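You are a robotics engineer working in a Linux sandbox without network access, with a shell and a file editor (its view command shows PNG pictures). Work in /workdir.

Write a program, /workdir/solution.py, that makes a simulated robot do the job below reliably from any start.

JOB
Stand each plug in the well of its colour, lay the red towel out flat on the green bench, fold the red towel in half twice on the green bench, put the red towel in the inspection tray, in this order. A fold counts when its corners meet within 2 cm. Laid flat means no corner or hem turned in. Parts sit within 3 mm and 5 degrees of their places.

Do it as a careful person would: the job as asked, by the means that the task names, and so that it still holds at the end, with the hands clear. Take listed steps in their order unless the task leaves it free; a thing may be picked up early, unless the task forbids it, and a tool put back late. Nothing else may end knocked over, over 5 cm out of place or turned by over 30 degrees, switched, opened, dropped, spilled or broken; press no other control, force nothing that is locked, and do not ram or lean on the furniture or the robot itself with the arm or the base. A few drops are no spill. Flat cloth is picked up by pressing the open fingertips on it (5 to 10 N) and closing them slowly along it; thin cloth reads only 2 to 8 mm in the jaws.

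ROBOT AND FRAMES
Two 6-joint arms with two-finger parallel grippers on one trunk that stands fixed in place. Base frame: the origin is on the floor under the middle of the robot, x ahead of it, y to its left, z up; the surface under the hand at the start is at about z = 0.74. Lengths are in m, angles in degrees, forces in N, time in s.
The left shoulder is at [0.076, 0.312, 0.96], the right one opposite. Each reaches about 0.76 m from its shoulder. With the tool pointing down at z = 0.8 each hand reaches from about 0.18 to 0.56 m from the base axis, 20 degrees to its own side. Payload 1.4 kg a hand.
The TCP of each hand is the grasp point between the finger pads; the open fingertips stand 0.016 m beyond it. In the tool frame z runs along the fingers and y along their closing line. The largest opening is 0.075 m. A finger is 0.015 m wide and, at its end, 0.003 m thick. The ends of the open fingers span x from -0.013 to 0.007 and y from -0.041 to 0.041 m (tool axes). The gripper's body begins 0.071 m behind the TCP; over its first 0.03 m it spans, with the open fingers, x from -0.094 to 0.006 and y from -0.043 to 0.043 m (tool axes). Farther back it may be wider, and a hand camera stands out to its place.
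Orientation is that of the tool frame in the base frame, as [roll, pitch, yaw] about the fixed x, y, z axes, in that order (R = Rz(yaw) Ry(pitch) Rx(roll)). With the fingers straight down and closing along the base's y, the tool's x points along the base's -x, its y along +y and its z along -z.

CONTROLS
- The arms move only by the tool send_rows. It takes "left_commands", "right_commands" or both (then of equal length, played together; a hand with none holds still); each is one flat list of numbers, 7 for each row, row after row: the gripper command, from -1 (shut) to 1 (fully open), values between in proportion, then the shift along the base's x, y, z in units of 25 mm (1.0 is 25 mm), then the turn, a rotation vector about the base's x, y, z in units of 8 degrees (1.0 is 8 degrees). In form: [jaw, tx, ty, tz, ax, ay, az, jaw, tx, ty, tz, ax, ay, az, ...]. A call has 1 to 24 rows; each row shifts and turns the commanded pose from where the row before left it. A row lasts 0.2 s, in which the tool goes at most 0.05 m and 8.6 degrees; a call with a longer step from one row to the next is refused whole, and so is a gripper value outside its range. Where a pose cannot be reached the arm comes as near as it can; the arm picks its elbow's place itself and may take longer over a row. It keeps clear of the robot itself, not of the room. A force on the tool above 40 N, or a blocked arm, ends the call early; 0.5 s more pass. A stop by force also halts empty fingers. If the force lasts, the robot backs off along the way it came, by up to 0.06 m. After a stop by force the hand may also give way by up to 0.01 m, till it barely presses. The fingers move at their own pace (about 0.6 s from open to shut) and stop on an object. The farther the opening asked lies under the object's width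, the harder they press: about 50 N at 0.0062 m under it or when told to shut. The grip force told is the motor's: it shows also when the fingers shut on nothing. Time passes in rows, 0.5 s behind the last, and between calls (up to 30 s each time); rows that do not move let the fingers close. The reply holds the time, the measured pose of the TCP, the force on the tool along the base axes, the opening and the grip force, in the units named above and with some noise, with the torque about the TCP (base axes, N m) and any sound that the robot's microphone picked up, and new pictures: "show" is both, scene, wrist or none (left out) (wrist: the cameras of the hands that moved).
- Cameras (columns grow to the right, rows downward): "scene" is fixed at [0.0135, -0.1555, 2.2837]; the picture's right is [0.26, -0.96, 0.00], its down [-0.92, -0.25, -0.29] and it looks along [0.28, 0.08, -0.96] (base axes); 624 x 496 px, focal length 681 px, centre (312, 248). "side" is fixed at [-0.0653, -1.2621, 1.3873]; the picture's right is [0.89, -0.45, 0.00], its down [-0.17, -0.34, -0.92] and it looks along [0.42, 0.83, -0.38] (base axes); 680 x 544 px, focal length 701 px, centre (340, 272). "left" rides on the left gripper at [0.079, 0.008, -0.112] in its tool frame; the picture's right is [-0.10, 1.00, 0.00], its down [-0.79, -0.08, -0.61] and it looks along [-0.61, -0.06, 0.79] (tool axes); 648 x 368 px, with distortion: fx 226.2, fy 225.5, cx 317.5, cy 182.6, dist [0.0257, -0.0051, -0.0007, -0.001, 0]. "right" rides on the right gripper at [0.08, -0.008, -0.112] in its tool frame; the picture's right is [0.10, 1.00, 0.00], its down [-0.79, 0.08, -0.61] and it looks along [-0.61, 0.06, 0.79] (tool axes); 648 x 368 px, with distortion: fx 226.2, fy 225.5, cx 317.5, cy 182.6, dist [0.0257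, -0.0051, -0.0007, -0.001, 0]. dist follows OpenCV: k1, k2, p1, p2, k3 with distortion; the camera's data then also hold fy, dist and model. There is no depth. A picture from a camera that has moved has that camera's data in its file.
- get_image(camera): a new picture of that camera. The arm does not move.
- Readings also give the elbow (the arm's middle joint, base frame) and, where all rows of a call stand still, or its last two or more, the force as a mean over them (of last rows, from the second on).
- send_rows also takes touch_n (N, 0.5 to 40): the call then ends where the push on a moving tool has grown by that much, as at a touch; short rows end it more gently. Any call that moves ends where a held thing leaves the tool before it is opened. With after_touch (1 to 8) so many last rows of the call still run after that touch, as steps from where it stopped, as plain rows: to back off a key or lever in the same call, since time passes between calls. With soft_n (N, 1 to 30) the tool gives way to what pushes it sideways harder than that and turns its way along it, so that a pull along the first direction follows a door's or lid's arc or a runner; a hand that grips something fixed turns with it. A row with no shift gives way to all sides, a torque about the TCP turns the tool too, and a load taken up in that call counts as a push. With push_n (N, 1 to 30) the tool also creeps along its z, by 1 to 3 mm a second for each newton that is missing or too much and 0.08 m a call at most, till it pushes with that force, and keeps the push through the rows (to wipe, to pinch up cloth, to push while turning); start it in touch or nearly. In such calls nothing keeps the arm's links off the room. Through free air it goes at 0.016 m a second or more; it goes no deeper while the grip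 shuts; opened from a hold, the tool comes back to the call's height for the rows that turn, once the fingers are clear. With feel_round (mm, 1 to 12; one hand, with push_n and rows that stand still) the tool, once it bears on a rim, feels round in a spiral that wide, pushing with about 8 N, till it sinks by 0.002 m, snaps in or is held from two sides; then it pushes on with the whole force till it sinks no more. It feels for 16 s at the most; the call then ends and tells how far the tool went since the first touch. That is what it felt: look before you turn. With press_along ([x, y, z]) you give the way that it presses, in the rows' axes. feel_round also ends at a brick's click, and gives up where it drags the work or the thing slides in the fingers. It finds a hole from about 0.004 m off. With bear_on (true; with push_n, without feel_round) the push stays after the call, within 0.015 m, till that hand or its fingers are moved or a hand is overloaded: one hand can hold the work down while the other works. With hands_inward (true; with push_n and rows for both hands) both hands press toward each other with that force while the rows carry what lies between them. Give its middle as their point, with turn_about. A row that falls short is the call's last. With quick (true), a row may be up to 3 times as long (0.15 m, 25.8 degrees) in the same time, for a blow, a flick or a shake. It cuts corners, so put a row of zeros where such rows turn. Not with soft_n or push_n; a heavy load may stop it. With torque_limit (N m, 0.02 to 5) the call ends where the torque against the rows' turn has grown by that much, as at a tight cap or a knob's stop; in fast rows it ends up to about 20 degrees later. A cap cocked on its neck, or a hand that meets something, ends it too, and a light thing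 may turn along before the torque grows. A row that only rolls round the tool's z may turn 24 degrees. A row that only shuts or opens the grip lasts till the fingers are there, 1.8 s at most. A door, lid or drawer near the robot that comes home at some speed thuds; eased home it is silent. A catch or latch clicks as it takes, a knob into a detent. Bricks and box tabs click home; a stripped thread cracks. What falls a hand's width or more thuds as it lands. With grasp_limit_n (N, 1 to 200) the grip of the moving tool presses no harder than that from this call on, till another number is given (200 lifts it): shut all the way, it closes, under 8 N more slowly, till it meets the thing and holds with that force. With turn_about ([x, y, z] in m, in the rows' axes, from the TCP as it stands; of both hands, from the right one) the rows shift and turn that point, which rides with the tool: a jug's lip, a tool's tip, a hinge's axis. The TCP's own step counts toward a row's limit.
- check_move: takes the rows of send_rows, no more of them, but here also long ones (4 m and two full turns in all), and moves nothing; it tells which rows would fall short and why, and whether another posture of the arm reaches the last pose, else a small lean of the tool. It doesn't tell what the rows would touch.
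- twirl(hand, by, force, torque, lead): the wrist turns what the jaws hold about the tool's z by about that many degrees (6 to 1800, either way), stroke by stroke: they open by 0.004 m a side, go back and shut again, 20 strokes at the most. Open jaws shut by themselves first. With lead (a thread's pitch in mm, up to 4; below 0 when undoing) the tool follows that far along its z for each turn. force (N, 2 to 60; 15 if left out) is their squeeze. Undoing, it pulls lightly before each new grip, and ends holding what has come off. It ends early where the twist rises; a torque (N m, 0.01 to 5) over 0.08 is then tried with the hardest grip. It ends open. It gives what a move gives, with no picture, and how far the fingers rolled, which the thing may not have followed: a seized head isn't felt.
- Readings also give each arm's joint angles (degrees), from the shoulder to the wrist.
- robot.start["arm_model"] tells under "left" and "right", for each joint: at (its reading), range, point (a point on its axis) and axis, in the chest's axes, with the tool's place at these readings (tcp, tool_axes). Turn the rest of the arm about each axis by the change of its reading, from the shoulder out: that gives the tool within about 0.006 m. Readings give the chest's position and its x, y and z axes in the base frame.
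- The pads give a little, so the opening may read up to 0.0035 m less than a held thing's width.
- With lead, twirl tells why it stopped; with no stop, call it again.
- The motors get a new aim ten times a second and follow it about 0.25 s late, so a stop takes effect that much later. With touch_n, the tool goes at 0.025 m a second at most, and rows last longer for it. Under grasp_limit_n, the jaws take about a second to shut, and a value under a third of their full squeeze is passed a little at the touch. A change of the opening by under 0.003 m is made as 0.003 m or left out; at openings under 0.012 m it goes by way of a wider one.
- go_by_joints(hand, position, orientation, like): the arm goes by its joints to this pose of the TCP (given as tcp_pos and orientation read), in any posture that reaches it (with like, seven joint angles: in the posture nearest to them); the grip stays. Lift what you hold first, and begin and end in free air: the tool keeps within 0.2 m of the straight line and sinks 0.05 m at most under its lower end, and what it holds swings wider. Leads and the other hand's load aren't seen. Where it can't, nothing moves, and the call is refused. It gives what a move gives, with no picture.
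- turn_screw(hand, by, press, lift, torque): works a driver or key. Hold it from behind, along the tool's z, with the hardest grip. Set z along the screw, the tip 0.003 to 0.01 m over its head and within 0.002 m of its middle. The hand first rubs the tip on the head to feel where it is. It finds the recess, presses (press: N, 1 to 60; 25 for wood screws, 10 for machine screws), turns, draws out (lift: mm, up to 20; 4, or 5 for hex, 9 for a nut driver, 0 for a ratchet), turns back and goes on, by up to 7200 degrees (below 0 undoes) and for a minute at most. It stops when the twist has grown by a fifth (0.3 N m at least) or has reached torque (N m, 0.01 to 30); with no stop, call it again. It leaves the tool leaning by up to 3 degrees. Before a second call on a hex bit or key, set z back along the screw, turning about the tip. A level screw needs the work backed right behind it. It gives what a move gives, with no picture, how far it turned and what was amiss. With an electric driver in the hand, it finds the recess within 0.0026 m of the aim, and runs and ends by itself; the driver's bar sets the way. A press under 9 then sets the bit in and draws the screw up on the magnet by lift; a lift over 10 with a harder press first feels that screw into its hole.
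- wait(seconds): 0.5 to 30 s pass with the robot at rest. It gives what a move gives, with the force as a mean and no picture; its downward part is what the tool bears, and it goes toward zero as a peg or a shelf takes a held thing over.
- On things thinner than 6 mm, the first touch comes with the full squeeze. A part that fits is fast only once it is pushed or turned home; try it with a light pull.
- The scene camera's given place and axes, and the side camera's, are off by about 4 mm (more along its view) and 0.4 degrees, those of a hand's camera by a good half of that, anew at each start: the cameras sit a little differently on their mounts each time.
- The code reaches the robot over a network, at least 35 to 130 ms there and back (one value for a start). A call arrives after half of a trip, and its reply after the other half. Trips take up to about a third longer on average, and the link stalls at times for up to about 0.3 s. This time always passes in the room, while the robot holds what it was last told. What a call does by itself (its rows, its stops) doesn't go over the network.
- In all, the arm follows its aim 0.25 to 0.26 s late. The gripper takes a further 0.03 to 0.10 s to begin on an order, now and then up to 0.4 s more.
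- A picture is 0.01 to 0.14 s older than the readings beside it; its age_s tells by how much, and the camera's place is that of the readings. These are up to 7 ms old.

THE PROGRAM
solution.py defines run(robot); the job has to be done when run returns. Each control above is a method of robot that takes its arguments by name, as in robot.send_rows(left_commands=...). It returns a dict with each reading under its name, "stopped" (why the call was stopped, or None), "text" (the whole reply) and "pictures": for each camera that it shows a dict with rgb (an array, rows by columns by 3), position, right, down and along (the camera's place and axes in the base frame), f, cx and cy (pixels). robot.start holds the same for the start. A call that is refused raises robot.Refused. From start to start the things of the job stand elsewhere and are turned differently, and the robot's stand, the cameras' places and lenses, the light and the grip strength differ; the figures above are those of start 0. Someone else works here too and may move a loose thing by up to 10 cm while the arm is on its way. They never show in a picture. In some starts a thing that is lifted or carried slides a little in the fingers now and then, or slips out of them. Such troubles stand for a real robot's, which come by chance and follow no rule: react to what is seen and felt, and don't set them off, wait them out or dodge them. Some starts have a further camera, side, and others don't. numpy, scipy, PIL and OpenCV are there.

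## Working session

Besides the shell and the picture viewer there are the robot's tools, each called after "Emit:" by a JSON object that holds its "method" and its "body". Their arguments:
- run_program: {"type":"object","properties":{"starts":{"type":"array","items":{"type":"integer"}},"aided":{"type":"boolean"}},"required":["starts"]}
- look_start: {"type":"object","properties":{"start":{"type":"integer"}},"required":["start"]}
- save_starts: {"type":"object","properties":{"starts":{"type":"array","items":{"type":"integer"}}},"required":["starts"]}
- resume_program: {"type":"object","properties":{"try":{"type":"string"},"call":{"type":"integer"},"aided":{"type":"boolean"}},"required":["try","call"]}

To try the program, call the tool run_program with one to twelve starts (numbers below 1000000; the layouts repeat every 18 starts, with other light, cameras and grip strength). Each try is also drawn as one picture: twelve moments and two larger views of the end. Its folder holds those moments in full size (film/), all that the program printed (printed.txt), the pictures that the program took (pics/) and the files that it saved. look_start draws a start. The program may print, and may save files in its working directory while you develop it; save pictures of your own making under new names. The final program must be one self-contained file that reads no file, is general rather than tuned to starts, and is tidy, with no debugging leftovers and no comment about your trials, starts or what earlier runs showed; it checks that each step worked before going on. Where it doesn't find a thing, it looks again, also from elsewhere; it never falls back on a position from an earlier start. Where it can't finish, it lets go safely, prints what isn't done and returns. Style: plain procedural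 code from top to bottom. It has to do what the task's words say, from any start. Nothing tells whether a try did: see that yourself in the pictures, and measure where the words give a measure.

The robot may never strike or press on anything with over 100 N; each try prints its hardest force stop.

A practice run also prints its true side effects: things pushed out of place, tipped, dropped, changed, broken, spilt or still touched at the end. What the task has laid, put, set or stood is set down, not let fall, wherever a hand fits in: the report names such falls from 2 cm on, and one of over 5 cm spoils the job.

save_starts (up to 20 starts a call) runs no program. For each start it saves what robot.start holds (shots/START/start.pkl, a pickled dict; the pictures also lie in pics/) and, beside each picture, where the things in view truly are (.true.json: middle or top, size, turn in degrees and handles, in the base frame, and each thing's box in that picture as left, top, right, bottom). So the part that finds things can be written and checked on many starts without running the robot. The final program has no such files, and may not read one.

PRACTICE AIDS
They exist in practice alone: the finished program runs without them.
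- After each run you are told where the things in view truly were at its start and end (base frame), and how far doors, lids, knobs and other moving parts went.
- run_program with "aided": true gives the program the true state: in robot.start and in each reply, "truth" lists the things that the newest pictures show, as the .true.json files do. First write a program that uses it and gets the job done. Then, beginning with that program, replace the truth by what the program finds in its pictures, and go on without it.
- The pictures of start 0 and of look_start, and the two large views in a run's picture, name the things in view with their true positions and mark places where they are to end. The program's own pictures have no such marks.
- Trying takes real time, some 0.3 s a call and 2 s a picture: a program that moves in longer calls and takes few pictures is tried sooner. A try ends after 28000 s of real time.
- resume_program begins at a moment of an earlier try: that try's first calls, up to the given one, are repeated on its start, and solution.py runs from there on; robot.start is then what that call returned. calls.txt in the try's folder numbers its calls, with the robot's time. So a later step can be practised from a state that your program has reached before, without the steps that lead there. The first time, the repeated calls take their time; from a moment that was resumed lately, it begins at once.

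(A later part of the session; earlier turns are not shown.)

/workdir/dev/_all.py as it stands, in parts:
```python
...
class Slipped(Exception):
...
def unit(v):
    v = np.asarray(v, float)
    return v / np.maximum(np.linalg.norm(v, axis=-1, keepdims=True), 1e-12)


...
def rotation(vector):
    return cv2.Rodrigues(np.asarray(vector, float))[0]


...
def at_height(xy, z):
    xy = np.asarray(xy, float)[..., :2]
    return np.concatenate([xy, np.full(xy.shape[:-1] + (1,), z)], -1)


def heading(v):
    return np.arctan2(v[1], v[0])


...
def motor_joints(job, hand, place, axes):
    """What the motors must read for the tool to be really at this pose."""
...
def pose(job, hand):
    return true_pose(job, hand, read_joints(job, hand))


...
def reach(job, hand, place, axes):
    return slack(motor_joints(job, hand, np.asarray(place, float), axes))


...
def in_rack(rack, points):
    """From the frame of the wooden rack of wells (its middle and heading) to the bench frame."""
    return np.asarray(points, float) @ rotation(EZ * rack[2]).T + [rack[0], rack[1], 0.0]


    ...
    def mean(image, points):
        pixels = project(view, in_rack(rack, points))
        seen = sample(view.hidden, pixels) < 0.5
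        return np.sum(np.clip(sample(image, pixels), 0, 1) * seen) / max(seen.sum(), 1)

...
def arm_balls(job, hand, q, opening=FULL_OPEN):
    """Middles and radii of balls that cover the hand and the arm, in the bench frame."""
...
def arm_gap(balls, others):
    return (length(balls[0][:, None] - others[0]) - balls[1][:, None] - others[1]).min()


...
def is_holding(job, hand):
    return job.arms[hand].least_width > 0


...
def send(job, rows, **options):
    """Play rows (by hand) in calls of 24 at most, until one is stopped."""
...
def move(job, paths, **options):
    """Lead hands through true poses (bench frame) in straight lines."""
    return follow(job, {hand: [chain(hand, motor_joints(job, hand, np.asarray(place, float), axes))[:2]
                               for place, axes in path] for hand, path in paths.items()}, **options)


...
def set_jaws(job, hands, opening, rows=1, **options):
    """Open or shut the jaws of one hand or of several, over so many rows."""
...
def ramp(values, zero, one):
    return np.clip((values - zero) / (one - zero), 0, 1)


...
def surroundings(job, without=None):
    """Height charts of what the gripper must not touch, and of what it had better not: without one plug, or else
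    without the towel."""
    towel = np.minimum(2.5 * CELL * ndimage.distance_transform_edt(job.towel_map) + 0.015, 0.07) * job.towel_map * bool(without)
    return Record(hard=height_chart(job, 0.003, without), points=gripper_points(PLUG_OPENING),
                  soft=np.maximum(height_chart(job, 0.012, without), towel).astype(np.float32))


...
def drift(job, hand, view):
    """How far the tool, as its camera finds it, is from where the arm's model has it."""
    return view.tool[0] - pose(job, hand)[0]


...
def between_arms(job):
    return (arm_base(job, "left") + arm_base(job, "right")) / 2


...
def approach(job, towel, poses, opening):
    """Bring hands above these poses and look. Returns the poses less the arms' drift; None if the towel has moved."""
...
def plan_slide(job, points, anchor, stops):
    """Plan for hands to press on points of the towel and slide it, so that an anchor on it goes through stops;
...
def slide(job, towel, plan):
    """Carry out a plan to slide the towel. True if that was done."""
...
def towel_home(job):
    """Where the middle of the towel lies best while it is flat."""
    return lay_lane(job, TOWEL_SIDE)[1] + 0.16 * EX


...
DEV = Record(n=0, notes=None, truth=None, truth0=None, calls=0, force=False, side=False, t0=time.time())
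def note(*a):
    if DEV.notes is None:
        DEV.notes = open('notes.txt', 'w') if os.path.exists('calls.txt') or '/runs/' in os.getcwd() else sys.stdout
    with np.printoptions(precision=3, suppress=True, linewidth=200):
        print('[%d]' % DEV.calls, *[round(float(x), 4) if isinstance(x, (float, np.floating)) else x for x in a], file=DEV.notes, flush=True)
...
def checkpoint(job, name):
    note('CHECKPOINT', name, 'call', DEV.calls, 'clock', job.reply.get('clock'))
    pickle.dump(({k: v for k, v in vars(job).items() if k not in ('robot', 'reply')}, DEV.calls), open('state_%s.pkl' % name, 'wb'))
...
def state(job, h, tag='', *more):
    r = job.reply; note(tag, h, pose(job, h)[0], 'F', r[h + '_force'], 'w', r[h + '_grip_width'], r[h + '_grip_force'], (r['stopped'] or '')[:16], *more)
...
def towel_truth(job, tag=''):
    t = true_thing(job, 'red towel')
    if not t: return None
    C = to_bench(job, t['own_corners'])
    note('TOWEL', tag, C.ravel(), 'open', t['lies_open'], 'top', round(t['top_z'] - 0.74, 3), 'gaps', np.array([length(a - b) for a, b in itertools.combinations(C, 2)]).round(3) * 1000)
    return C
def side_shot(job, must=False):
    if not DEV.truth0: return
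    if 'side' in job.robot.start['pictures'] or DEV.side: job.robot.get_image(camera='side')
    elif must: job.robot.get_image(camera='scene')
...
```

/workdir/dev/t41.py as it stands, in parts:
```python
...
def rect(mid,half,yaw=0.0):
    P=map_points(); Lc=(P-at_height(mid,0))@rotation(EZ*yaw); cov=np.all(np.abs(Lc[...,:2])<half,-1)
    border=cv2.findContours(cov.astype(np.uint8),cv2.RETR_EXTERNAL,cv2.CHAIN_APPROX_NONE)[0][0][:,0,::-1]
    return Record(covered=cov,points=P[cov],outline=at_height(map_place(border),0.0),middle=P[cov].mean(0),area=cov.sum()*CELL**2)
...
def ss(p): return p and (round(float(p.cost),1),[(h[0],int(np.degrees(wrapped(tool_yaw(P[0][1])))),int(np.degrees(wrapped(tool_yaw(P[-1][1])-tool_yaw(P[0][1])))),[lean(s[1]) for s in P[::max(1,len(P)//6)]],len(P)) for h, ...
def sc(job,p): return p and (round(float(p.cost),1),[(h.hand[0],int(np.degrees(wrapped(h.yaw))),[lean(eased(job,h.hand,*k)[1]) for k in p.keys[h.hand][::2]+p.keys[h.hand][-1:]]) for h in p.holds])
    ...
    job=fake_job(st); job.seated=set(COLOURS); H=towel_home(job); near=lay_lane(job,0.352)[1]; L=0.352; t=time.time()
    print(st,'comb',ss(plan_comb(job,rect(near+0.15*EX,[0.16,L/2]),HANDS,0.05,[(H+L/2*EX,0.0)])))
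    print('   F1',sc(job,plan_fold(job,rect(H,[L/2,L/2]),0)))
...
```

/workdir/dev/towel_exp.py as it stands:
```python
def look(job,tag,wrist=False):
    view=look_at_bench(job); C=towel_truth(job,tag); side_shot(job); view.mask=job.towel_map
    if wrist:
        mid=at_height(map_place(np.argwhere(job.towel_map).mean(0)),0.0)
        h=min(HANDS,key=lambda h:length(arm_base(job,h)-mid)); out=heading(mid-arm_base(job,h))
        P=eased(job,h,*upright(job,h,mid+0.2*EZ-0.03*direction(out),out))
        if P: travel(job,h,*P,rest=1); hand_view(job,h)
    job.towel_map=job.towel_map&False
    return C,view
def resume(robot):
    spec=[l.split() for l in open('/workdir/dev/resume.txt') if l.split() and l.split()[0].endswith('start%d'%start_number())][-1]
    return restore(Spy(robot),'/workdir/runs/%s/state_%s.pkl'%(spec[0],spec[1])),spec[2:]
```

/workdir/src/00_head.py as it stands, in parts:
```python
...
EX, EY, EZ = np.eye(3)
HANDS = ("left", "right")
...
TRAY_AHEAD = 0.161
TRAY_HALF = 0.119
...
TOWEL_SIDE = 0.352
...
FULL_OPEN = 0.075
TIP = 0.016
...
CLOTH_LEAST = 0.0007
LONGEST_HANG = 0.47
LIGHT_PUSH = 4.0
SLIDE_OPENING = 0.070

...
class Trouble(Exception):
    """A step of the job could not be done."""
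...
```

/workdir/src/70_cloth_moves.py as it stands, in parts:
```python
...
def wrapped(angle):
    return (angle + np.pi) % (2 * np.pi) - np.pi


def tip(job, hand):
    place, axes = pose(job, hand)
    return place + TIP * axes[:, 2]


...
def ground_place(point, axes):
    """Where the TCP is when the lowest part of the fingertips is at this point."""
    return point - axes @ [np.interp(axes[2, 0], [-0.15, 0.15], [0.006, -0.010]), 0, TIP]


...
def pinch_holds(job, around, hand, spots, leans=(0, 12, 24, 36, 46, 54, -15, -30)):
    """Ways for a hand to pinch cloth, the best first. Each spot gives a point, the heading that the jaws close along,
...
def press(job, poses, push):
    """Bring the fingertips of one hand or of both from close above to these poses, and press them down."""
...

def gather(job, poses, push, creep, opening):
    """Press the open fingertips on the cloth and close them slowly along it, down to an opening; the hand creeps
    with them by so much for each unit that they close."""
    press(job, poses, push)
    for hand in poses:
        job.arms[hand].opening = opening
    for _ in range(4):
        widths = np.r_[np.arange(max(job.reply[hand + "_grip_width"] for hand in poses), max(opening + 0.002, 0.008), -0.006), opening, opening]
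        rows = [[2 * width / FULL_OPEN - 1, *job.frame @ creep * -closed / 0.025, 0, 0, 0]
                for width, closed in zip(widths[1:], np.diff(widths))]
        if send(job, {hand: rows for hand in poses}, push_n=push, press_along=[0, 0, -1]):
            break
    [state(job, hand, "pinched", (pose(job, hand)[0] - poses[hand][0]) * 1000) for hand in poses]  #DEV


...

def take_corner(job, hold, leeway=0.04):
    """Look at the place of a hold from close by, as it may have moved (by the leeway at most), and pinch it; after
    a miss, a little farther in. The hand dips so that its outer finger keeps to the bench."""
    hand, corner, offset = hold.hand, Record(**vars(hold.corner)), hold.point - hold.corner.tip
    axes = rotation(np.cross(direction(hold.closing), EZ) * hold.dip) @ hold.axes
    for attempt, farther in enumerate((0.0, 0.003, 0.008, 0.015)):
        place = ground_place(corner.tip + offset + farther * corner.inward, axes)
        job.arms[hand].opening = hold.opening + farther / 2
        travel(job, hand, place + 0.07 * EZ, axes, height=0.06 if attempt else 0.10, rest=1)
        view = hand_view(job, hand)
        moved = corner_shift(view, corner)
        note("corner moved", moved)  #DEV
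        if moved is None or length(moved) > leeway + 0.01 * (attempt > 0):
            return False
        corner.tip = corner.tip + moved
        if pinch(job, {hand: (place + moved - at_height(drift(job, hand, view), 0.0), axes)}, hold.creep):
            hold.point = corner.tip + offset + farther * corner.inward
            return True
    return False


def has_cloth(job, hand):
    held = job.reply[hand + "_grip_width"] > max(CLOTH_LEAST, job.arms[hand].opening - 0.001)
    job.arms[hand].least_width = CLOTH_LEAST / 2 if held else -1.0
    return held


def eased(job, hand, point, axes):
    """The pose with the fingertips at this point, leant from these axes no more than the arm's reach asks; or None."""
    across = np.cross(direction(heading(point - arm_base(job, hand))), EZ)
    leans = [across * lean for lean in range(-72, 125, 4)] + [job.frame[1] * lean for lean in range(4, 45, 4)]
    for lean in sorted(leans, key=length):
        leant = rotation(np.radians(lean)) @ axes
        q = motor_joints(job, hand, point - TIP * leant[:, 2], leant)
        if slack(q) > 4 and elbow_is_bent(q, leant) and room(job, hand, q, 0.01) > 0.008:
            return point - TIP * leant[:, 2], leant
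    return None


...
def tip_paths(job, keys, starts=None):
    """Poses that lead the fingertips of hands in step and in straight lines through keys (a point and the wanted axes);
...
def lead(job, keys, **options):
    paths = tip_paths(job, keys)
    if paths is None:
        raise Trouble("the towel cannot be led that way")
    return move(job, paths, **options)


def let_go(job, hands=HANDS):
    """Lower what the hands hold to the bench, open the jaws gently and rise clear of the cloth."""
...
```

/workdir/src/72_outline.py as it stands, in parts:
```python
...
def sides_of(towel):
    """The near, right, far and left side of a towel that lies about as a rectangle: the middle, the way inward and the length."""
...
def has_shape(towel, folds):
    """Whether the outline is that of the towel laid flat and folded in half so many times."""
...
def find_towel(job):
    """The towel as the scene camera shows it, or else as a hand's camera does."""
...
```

View /workdir/dev/a.png

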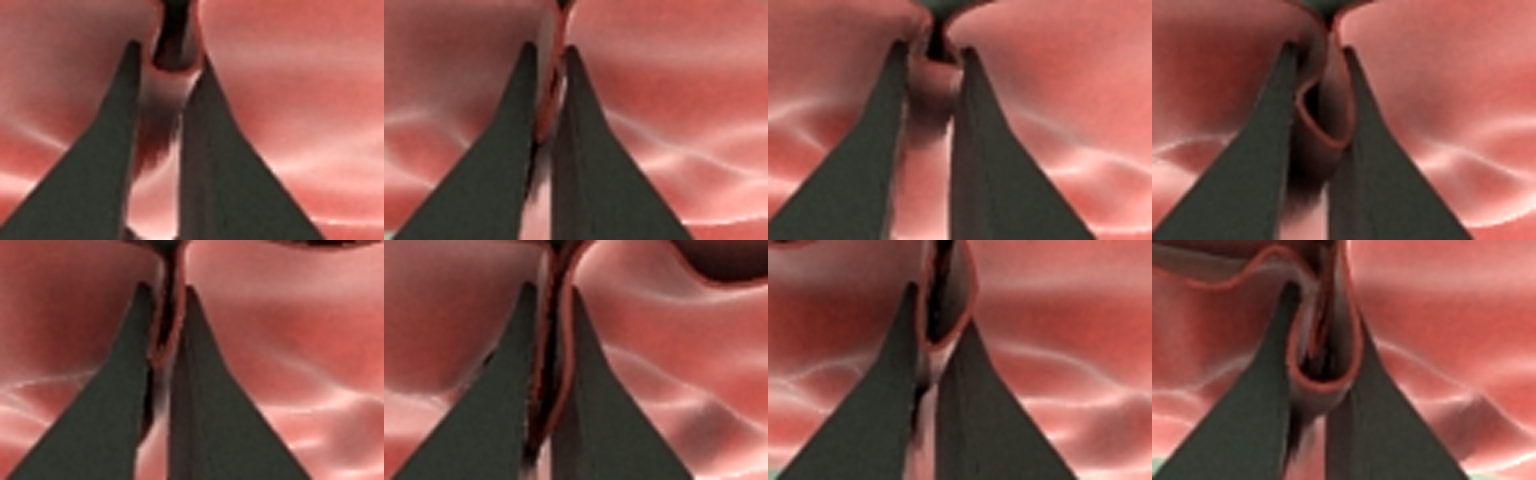

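```bash
cd /workdir; python3 - <<'P'
p='src/70_cloth_moves.py'; s=open(p).read()
a=s.index("def gather(job, poses"); b=s.index("def take_corner")
s=s[:a]+'''def rub(job, hands, opening, creep=np.zeros(3)):
    """Close or open the jaws slowly while the fingertips press on the cloth; the hand creeps with them by so much
    for each unit that they close."""
    for hand in hands:
        job.arms[hand].opening, job.arms[hand].least_width = opening, -1.0
    for _ in range(4):
        now = max(job.reply[hand + "_grip_width"] for hand in hands)
        widths = np.r_[np.arange(now, max(opening, 0.0125), np.copysign(0.006, opening - now)), opening, opening, opening]
        rows = [[2 * width / FULL_OPEN - 1, *job.frame @ creep * -closed / 0.025, 0, 0, 0]
                for width, closed in zip(widths[1:], np.diff(widths))]
        if send(job, {hand: rows for hand in hands}, push_n=FIRM_PUSH, press_along=[0, 0, -1]) or now < 0.0125:
            break
    [state(job, hand, "pinched", tip(job, hand)) for hand in hands]  #DEV


def rise(job, hands, by):
    move(job, {hand: [(pose(job, hand)[0] + by * EZ, pose(job, hand)[1])] for hand in hands}, speed=0.05, rest=1)


def pinch(job, hand, place, axes, creep):
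    """Pinch up some cloth firmly. True if the hand has some."""
    press(job, {hand: (place, axes)}, FIRM_PUSH)
    rub(job, [hand], 0.0, creep)
    rise(job, [hand], 0.015)
    job.arms[hand].least_width = CLOTH_LEAST / 2 if job.reply[hand + "_grip_width"] > CLOTH_LEAST else -1.0
    return is_holding(job, hand)


'''+s[b:]
s=s.replace("if pinch(job, {hand: (place + moved - at_height(drift(job, hand, view), 0.0), axes)}, hold.creep):","if pinch(job, hand, place + moved - at_height(drift(job, hand, view), 0.0), axes, hold.creep):")
a=s.index("def has_cloth"); b=s.index("def eased"); s=s[:a]+s[b:]
open(p,'w').write(s)
p='src/00_head.py'; s=open(p).read()
s=s.replace("LIGHT_PUSH = 4.0\n","LIGHT_PUSH, FIRM_PUSH = 4.0, 8.0\n"); open(p,'w').write(s)
P
cat > src/76_fold.py <<'E'


# ---------------------------------------------------------------- folding the towel and putting it away

# For each fold and for the way into the tray: how wide the jaws begin, where they stop, and from what width on they are jammed.
PLEATS = (Record(opening=0.030, shut=0.0015, jammed=0.0065, inset=0.014, shift=0.002),
          Record(opening=0.062, shut=0.0045, jammed=0.0065, inset=0.019, shift=0.006),
          Record(opening=0.044, shut=0.0030, jammed=0.0120, inset=0.008))
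LAY_TILT = np.radians(45)


def pleat_holds(job, around, hand, point, closing, opening):
    """Ways to pinch up a pleat across a line through a point, with all leans that will do."""
    spot = Record(point=point, closing=heading(closing), opening=opening, cost=0.0)
    return [hold for lean in (0, 12, 22, 30, 38, 46, 54) for hold in pinch_holds(job, around, hand, [spot], [lean])]


def hold_pose(hold):
    return ground_place(hold.point, hold.axes), hold.axes


def carry_keys(holds, way, stops, tilt):
    """Keys that lift a pleat to the first stop's height, turn it square to a way, and lead its middle through the stops.
    The fingers tilt to point back along the way."""
    turned = rotation(EZ * wrapped(2 * (heading(way) - holds[0].closing)) / 2)
    middle = np.mean([hold.point for hold in holds], 0)
    return {hold.hand: [(at_height(hold.point, 0.04), hold.axes), (at_height(hold.point, stops[0][2]), hold.axes)]
            + [(stop + turned @ (hold.point - middle), rotation(np.cross(EZ, way) * tilt) @ turned @ hold.axes) for stop in stops]
            for hold in holds}


def best_carry(job, choices, way, stops, tilt=0.0):
    """The best plan to lead a pleat through stops, from choices of holds for one hand or for both; or None."""
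    plans = []
    for holds in choices:
        keys = carry_keys(holds, way, stops, tilt)
        strain = sum(ramp(reach(job, hand, point - TIP * axes[:, 2], axes), 6, -30) for hand in keys for point, axes in keys[hand][1::2])
        balls = [arm_balls(job, hold.hand, motor_joints(job, hold.hand, *hold_pose(hold)), hold.opening) for hold in holds]
        gap = arm_gap(*balls) if len(balls) == 2 else 1.0
        if gap > 0.008:
            plans.append(Record(cost=sum(hold.cost for hold in holds) + 6 * strain + 4 * ramp(gap, 0.04, 0.008),
                                holds=holds, way=way, stops=stops, tilt=tilt, keys=keys))
    return next((plan for plan in sorted(plans, key=lambda plan: plan.cost)[:40]
                 if tip_paths(job, plan.keys, {hold.hand: hold_pose(hold) for hold in plan.holds})), None)


def take_pleats(job, towel, plan, pleat, creep=np.zeros(3)):
    """Pinch up the pleats of a plan gently, which keeps their layers in place. A flat-topped pleat jams the jaws:
    it is then smoothed out and taken a little to one side. True if the pleats are held."""
    poses = approach(job, towel, {hold.hand: hold_pose(hold) for hold in plan.holds}, pleat.opening)
    if not poses:
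        return False
    for aside in (0.0, 0.004, -0.004, 0.008, -0.002):
        press(job, {hand: (place + aside * plan.way, axes) for hand, (place, axes) in poses.items()}, FIRM_PUSH)
        rub(job, poses, pleat.shut, creep)
        side_shot(job, True); towel_truth(job, "pleat")  #DEV
        if job.reply["right_grip_width"] < pleat.jammed or pleat is PLEATS[0]:
            for hold in plan.holds:
                hold.point = tip(job, hold.hand)
            return True
        rub(job, poses, pleat.opening, creep)
    return False


def carry(job, plan):
    """Lift the pleats that the hands hold, lead them through a plan's stops and let go."""
    hands, keys = [hold.hand for hold in plan.holds], carry_keys(plan.holds, plan.way, plan.stops, plan.tilt)
    for part, rest in ((slice(3), 5), (slice(3, None), 1)):
        for _ in range(3):
            if lead(job, {hand: keys[hand][part] for hand in hands}, speed=0.08, rest=rest) or part.start:
                break
        [state(job, hand, "  carried", tip(job, hand), np.degrees(np.arcsin(pose(job, hand)[1][:, 2] @ plan.way))) for hand in hands]  #DEV
        side_shot(job, True); towel_truth(job, "carried")  #DEV
    set_jaws(job, hands, 0.016, rows=2)
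    ends = {hand: pose(job, hand) for hand in hands}
    move(job, {hand: [(place + 0.02 * plan.way + up * EZ, axes) for up in (0.012, 0.07)] for hand, (place, axes) in ends.items()}, speed=0.06)


def fold_sides(towel, folds):
    """The two sides whose middles the next fold joins, the left one first."""
    sides = sides_of(towel)
    first = 1 if folds == 0 or sides[1].span + sides[3].span > sides[0].span + sides[2].span else 0
    return sorted(sides[first::2], key=lambda side: side.inward[1])


def plan_fold(job, towel, folds):
    """Both hands lift the towel by the line of the fold, so that it hangs in half, and lay it down toward the robot."""
    around, pleat, sides = surroundings(job), PLEATS[folds], fold_sides(towel, folds)
    ahead = unit(np.cross(sides[0].tip - sides[1].tip, EZ))
    choices = itertools.product(*(pleat_holds(job, around, hand, side.tip + pleat.inset * side.inward + pleat.shift * ahead, ahead, pleat.opening)
                                  for hand, side in zip(HANDS, sides)))
    end = np.array([max(between_arms(job)[0] + 0.255, -0.29), towel_home(job)[1], 0.0])
    depth = (TOWEL_SIDE - pleat.opening) / 2 + 0.012
    stops = ((0.24, depth + 0.03), (0.235, depth + 0.008), (0.17, depth - 0.022), (0.07, 0.05), (0.035, 0.016), (0.0, 0.012))
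    return best_carry(job, choices, -EX, [at_height(end + to_go * EX, height) for to_go, height in stops], LAY_TILT)


def plan_turn(job, towel):
    """Plan to turn the half towel so that its long sides lie to the left and the right, with the hems at the right."""
    ends = fold_sides(towel, 0)
    points = {hand: end.tip + 0.06 * end.inward for hand, end in zip(HANDS, ends)}
    square, middle = wrapped(np.pi / 2 - heading(ends[0].tip - ends[1].tip)), (ends[0].tip + ends[1].tip) / 2
    plans = (plan_slide(job, points, middle, [(towel_home(job) - 0.01 * EX, square - turn)]) for turn in np.radians([90, 75, 60]))
    return next(filter(None, plans), None)


def plan_entry(job, towel):
    """Plan to bring the folded towel beside the tray, with its last fold, the near side, toward that."""
    near, _, far, _ = sides_of(towel)
    way = rotation(EZ * job.rack[2]) @ -EY
    entry = in_rack(job.rack, [TRAY_AHEAD, TRAY_HALF + 0.07, 0.0]) - TOWEL_SIDE / 4 * way
    middle, turn = (near.tip + far.tip) / 2, wrapped(heading(-way) - heading(near.inward))
    plans = [plan_slide(job, {hand: middle}, middle, [(entry - 0.03 * way, turn), (entry, turn)]) for hand in HANDS]
    return min(filter(None, plans), key=lambda plan: plan.cost, default=None)


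def plan_tray(job, towel):
    """One hand takes the folded edge that faces the tray, and draws the towel in over the rim."""
    around, pleat, side = surroundings(job), PLEATS[2], sides_of(towel)[1]
    way, depth = rotation(EZ * job.rack[2]) @ -EY, 2 * (towel.middle - side.tip) @ side.inward
    end = in_rack(job.rack, [TRAY_AHEAD, 0.0, 0.0]) + (depth / 2 - 0.022) * way
    stops = [at_height(end - back * way, z) for back, z in ((0.22, 0.07), (0.10, 0.07), (0.03, 0.045), (0.0, 0.028), (0.0, 0.018))]
    choices = [[hold] for hand in HANDS for hold in pleat_holds(job, around, hand, side.tip + pleat.inset * side.inward, side.inward, pleat.opening)]
    return best_carry(job, choices, way, stops)


def is_in_tray(job, towel):
    local = (towel.outline - in_rack(job.rack, [TRAY_AHEAD, 0.0, 0.0])) @ rotation(EZ * job.rack[2])
    return np.abs(local).max() < TRAY_HALF + 0.004


def fold(job, towel, folds):
    plan = plan_fold(job, towel, folds)
    note("FOLD", folds, plan and (plan.cost, [(h.point, round(np.degrees(wrapped(h.yaw))), round(np.degrees(np.arccos(min(1, -h.axes[2, 2]))))) for h in plan.holds]))  #DEV
    if plan is None:
        raise Trouble("the towel cannot be folded where it lies")
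    if not take_pleats(job, towel, plan, PLEATS[folds]):
        return False
    carry(job, plan)
    return True


def draw_into_tray(job, towel):
    plan = plan_tray(job, towel)
    if plan is None:
        raise Trouble("the towel cannot be drawn into the tray from where it lies")
    if not take_pleats(job, towel, plan, PLEATS[2], 0.5 * sides_of(towel)[1].inward):
        return False
    carry(job, plan)
    return True


def fold_and_put_away(job, first=0):
    """From flat, go through the steps for as long as the towel keeps the shape that it should have. True if it ends in the tray."""
    steps = [(0, lambda towel: fold(job, towel, 0)),
             (1, lambda towel: slide(job, towel, plan_turn(job, towel))),
             (1, lambda towel: fold(job, towel, 1)),
             (2, lambda towel: slide(job, towel, plan_entry(job, towel))),
             (2, lambda towel: draw_into_tray(job, towel))]
    for index, (folds, step) in list(enumerate(steps))[first:]:
        for _ in range(3):
            towel = find_towel(job)
            checkpoint(job, "f%d" % index)  #DEV
            if not has_shape(towel, folds) and not DEV.force:
                return False
            done = step(towel)
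            let_go(job)
            if done:
                break
        else:
            return False
    towel = find_towel(job)
    checkpoint(job, "end")  #DEV
    return has_shape(towel, 2) and is_in_tray(job, towel)
E
cat dev/lib.py | head -30; python3 - <<'P'
s=open('/workdir/dev/t41.py').read()
a=s.index("    print(st,'comb'")
s=s[:a]+'''    end=np.array([max(between_arms(job)[0]+0.255,-0.29),H[1],0]); tl=lambda p: p and [[int(np.degrees(np.arcsin(eased(job,h,*k)[1][0,2]))) for k in p.keys[h][2::2]+p.keys[h][-1:]] for h in HANDS]
    p=plan_fold(job,rect(H,[L/2,L/2]),0); print(st,end,'F1',sc(job,p),tl(p))
    p=plan_turn(job,rect(end+0.07*EX,[L/4,L/2])); print('   turn',ss(p))
    if p:
        P=p.paths; d=P['left'][-1][0]+TIP*P['left'][-1][1][:,2]-P['right'][-1][0]-TIP*P['right'][-1][1][:,2]; yaw=heading(d)-np.pi/2
        p=plan_fold(job,rect(H-0.01*EX,[L/4,L/2],yaw),1); print('   F2',round(np.degrees(yaw)),sc(job,p),tl(p))
    print('   entry',ss(plan_entry(job,rect(end+0.06*EX,[L/4,L/4]))))
    print('   tray',sc(job,plan_tray(job,rect(in_rack(job.rack,[TRAY_AHEAD,TRAY_HALF+0.07+L/4,0]),[L/4,L/4]))),round(time.time()-t))
'''
open('/workdir/dev/t41.py','w').write(s)
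P
cd dev; (python3 t41.py 0 5 6 > /tmp/a.txt 2>&1 & python3 t41.py 14 17 7 > /tmp/b.txt 2>&1; wait); cat /tmp/a.txt /tmp/b.txt | cut -c1-220
```

```text
import glob, os
_src=''.join(open(f).read() for f in sorted(glob.glob('/workdir/src/*.py')))+open('/workdir/dev/devtools.py').read()
open('/workdir/dev/_all.py','w').write(_src)
from _all import *
import _all, json
np.set_printoptions(suppress=True,linewidth=200,precision=3)
def load_view(path):
    d=pickle.load(open(path,'rb')); v=Record(**d); v.raw=cv2.imdecode(v.png,1); v.rgb=v.raw[...,::-1].astype(np.float32); add_colours(v); v.hidden=cv2.imdecode(v.hid,0).astype(np.float32) if 'hid' in d else np.zeros_like(v.light); v.job=Record(rack=d.get('rack'),leaflet=d.get('leaflet') and Record(**d['leaflet']),frame=v.frame,origin=v.origin); return v
def sheet(ims,cols,path='/workdir/dev/a.png',scale=1):
    h=max(i.shape[0] for i in ims); w=max(i.shape[1] for i in ims); rows=-(-len(ims)//cols)
    out=np.zeros((rows*h,cols*w,3),np.uint8)
    for k,i in enumerate(ims):
        i=np.clip(i,0,255).astype(np.uint8); i=i if i.ndim==3 else cv2.cvtColor(i,cv2.COLOR_GRAY2BGR)
        out[k//cols*h:k//cols*h+i.shape[0],k%cols*w:k%cols*w+i.shape[1]]=i
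    cv2.imwrite(path,out if scale==1 else cv2.resize(out,None,fx=scale,fy=scale,interpolation=cv2.INTER_AREA if scale<1 else cv2.INTER_CUBIC))
def dots(im,uv,col=(255,0,255),r=1):
    for u in np.reshape(uv,(-1,2)):
        if np.all(np.abs(u)<5000): cv2.circle(im,(int(round(u[0])),int(round(u[1]))),r,col,-1)
class FakeRobot:
    def __init__(s,pics): s.pics=pics
    def get_image(s,camera): return {'pictures':s.pics}
0 [-0.228  0.06   0.   ] F1 (0.7, [('l', -89, [0, 45, 45, 45, 37]), ('r', 90, [0, 45, 45, 45, 38])]) [[44, 44, 44, 37], [45, 45, 45, 38]]
   turn (1.3, [('l', 0, -89, [0, 0, 0, 0, 2, 6, 10], 20), ('r', 29, -90, [0, 0, 0, 0, 0, 0, 0], 20)])
   F2 -90 (9.3, [('l', -90, [29, 52, 52, 48, 44]), ('r', 90, [38, 56, 56, 44, 40])]) [[37, 37, 35, 32], [33, 33, 27, 25]]
   entry (0.4, [('r', 0, 90, [0, 3, 3, 3, 3, 3, 3, 3, 0], 17)])
   tray (0.1, [('r', 0, [0, 0, 0, 0, 0])]) 3
5 [-0.28   0.187  0.   ] F1 (0.7, [('l', -89, [0, 45, 45, 45, 37]), ('r', 90, [0, 45, 45, 45, 37])]) [[45, 45, 45, 37], [45, 45, 45, 37]]
   turn (2.8, [('l', 30, -87, [0, 0, 1, 9, 14, 18, 22], 20), ('r', 29, -90, [0, 0, 0, 0, 0, 0, 0], 20)])
   F2 -90 (9.3, [('l', -90, [29, 52, 52, 49, 46]), ('r', 90, [38, 56, 56, 53, 44])]) [[37, 37, 34, 31], [33, 33, 31, 27]]
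   entry (0.0, [('r', 0, 90, [0, 0, 0, 0, 0, 0], 24)])
   tray (0.5, [('r', 0, [11, 11, 11, 11, 11])]) 3
6 [-0.178  0.076  0.   ] F1 (0.6, [('l', -90, [0, 45, 45, 45, 38]), ('r', 90, [0, 45, 45, 45, 38])]) [[45, 45, 45, 37], [45, 45, 45, 37]]
   turn (1.4, [('l', 0, -89, [0, 0, 0, 2, 6, 7, 10], 20), ('r', 29, -90, [0, 0, 0, 0, 0, 0, 0], 20)])
   F2 -90 (9.3, [('l', -90, [29, 52, 52, 48, 44]), ('r', 90, [38, 56, 56, 52, 44])]) [[37, 37, 35, 32], [33, 33, 31, 27]]
   entry (0.0, [('r', 0, 89, [0, 0, 0, 0, 0, 0, 0, 0, 0], 17)])
   tray (0.1, [('r', 0, [0, 0, 0, 0, 0])]) 3
14 [-0.225  0.06   0.   ] F1 (2.3, [('l', 90, [0, 45, 45, 45, 37]), ('r', 90, [21, 49, 49, 41, 41])]) [[45, 45, 45, 37], [40, 40, 36, 36]]
   turn (1.8, [('l', 0, -74, [0, 0, 0, 0, 0, 0, 0, 0], 16), ('r', 31, -76, [19, 15, 11, 7, 7, 8, 7, 7], 16)])
   F2 -75 (20.4, [('l', -74, [29, 52, 52, 52, 41]), ('r', 105, [38, 56, 56, 44, 44])]) [[37, 37, 37, 24], [33, 33, 29, 29]]
   entry (0.0, [('l', 0, 90, [0, 0, 0, 0, 0, 0, 0, 0, 0], 17)])
   tray (3.4, [('r', 0, [29, 29, 29, 26, 26])]) 3
17 [-0.29   0.127  0.   ] F1 (3.0, [('l', 90, [0, 45, 45, 45, 45]), ('r', -89, [0, 45, 45, 45, 45])]) [[45, 45, 45, 45], [45, 45, 45, 45]]
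   turn (2.5, [('l', 0, -70, [0, 0, 3, 11, 17, 22, 27, 30], 16), ('r', 0, -75, [0, 0, 0, 0, 0, 0, 0, 0], 16)])
   F2 -75 (12.1, [('l', -74, [21, 49, 49, 49, 49]), ('r', 105, [46, 60, 60, 60, 58])]) [[40, 40, 40, 40], [29, 29, 29, 27]]
   entry (0.9, [('r', 0, 89, [3, 7, 7, 7, 11, 11, 11, 11, 7], 17)])
   tray (1.6, [('r', 0, [21, 21, 21, 21, 21])]) 3
7 [-0.283  0.06   0.   ] F1 (3.6, [('l', 90, [0, 45, 45, 41, 37]), ('r', 90, [21, 49, 49, 49, 42])]) [[45, 45, 41, 37], [40, 40, 40, 33]]
   turn (2.3, [('l', 0, -89, [0, 0, 0, 0, 0, 0, 3, 7], 15), ('r', 59, -89, [7, 7, 3, 3, 3, 7, 7, 11], 15)])
   F2 -90 (11.3, [('l', -90, [29, 52, 52, 45, 40]), ('r', 90, [38, 56, 56, 44, 51])]) [[37, 37, 31, 24], [33, 33, 28, 28]]
   entry (0.0, [('l', 0, 89, [0, 0, 0, 0, 0, 0, 0, 0, 0], 17)])
   tray (3.3, [('r', 0, [29, 29, 29, 26, 26])]) 3
```

```bash
cd /workdir; ls src dev; wc -l src/*; cat dev/go.sh dev/build.sh; cat dev/t11_body.py; cat dev/all_body.py
```

```text
dev:
_all.py
a.png
all_body.py
b.png
base0.py
build.sh
call.txt
call14.txt
call5.txt
call6.txt
devtools.py
ends.py
exp_cal.py
exp_now.py
exp_p1.py
exp_p2.py
exp_p3.py
exp_t1.py
exp_t2.py
exp_t3.py
exp_t4.py
exp_t5.py
fit0.py
fit1.py
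fit2.py
fit3.py
fit4.py
fit5.py
fit6.py
fit7.py
fit8.py
fits.pkl
go.sh
last.sh
lib.py
mk2.py
mk3.py
mkset.py
obs.pkl
pics.py
resume.txt
scenes0.png
scenes1.png
scenes2.png
set.pkl
set2.pkl
set3.pkl
t1.py
t10.py
t10_body.py
t11.py
t11_body.py
t12.py
t12_body.py
t13.py
t13_body.py
t14.py
t14_body.py
t15.py
t15_body.py
t16.py
t16_body.py
t17.py
t18.py
t19.py
t2.py
t20.py
t21.py
t22.py
t23.py
t24.py
t25.py
t26.py
t27.py
t28.py
t29.py
t3.py
t30.py
t31.py
t32.py
t33.py
t34.py
t35.py
t36.py
t37.py
t38.py
t39.py
t3_body.py
t4.py
t40.py
t41.py
t42.py
t43.py
t44.py
t45.py
t4_body.py
t5.py
t5_body.py
t6.py
t6_body.py
t7.py
t7_body.py
t8.py
t8_body.py
t9.py
t9_body.py
tl.sh
towel_exp.py
tw.py
two.sh
wr.py
zr.py

src:
00_head.py
10_geometry.py
20_arm.py
30_views.py
40_motion.py
50_calibrate.py
55_handles.py
60_plugs.py
62_plug_moves.py
70_cloth_moves.py
72_outline.py
74_spread.py
75_slide.py
76_fold.py
    74 src/00_head.py
   136 src/10_geometry.py
   102 src/20_arm.py
   205 src/30_views.py
   225 src/40_motion.py
   199 src/50_calibrate.py
   181 src/55_handles.py
   118 src/60_plugs.py
   279 src/62_plug_moves.py
   183 src/70_cloth_moves.py
   134 src/72_outline.py
   190 src/74_spread.py
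   120 src/75_slide.py
   174 src/76_fold.py
  2320 total
#!/bin/bash
# go.sh body.py RUN STATE [CALL] [args]: build an experiment that resumes from that state
cd /workdir; body=$1; run=$2; st=$3; call=$4; shift 4
[ "$call" == "-" ] && call=$(python3 -c "
import re;print([l.split('call')[1].split()[0] for l in open('runs/$run/notes.txt') if 'CHECKPOINT $st ' in l][-1])")
echo "$run $st $@" >> dev/resume.txt; echo $((call+1)) > dev/call${run##*start}.txt
cat dev/towel_exp.py dev/$body > dev/exp_now.py; dev/build.sh exp_now.py; echo resume $run call $call
#!/bin/bash
# usage: build.sh [experiment.py]   (dev build)   |   build.sh final
cd /workdir
if [ "$1" == "final" ]; then
  cat src/*.py | grep -v '#DEV$' > solution.py
elif [ -n "$1" ]; then
  cat $(ls src/*.py | grep -v 90_) dev/devtools.py dev/$1 > solution.py
else
  cat src/*.py dev/devtools.py > solution.py
fi
python3 -m py_compile solution.py && wc -l solution.py
def run(robot):
    job,args=resume(robot)
    DEV.force='force' in args
    if args[0]=='flat':
        flatten(job); first=0
        if 'only' in args: return
    else: first=int(args[0])
    for a in args:
        if "=" in a: exec(a,globals())
    note('RESULT',fold_and_put_away(job,first))
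def run(robot):
    job=new_job(Spy(robot))
    survey(job)
    for h in HANDS: calibrate(job,h)
    checkpoint(job,'cal')
    try: seat_plugs(job)
    except Trouble as e: print('TROUBLE',e)
    look_at_bench(job)
    checkpoint(job,'plugs')
    spread_loop(job,3,True)
```

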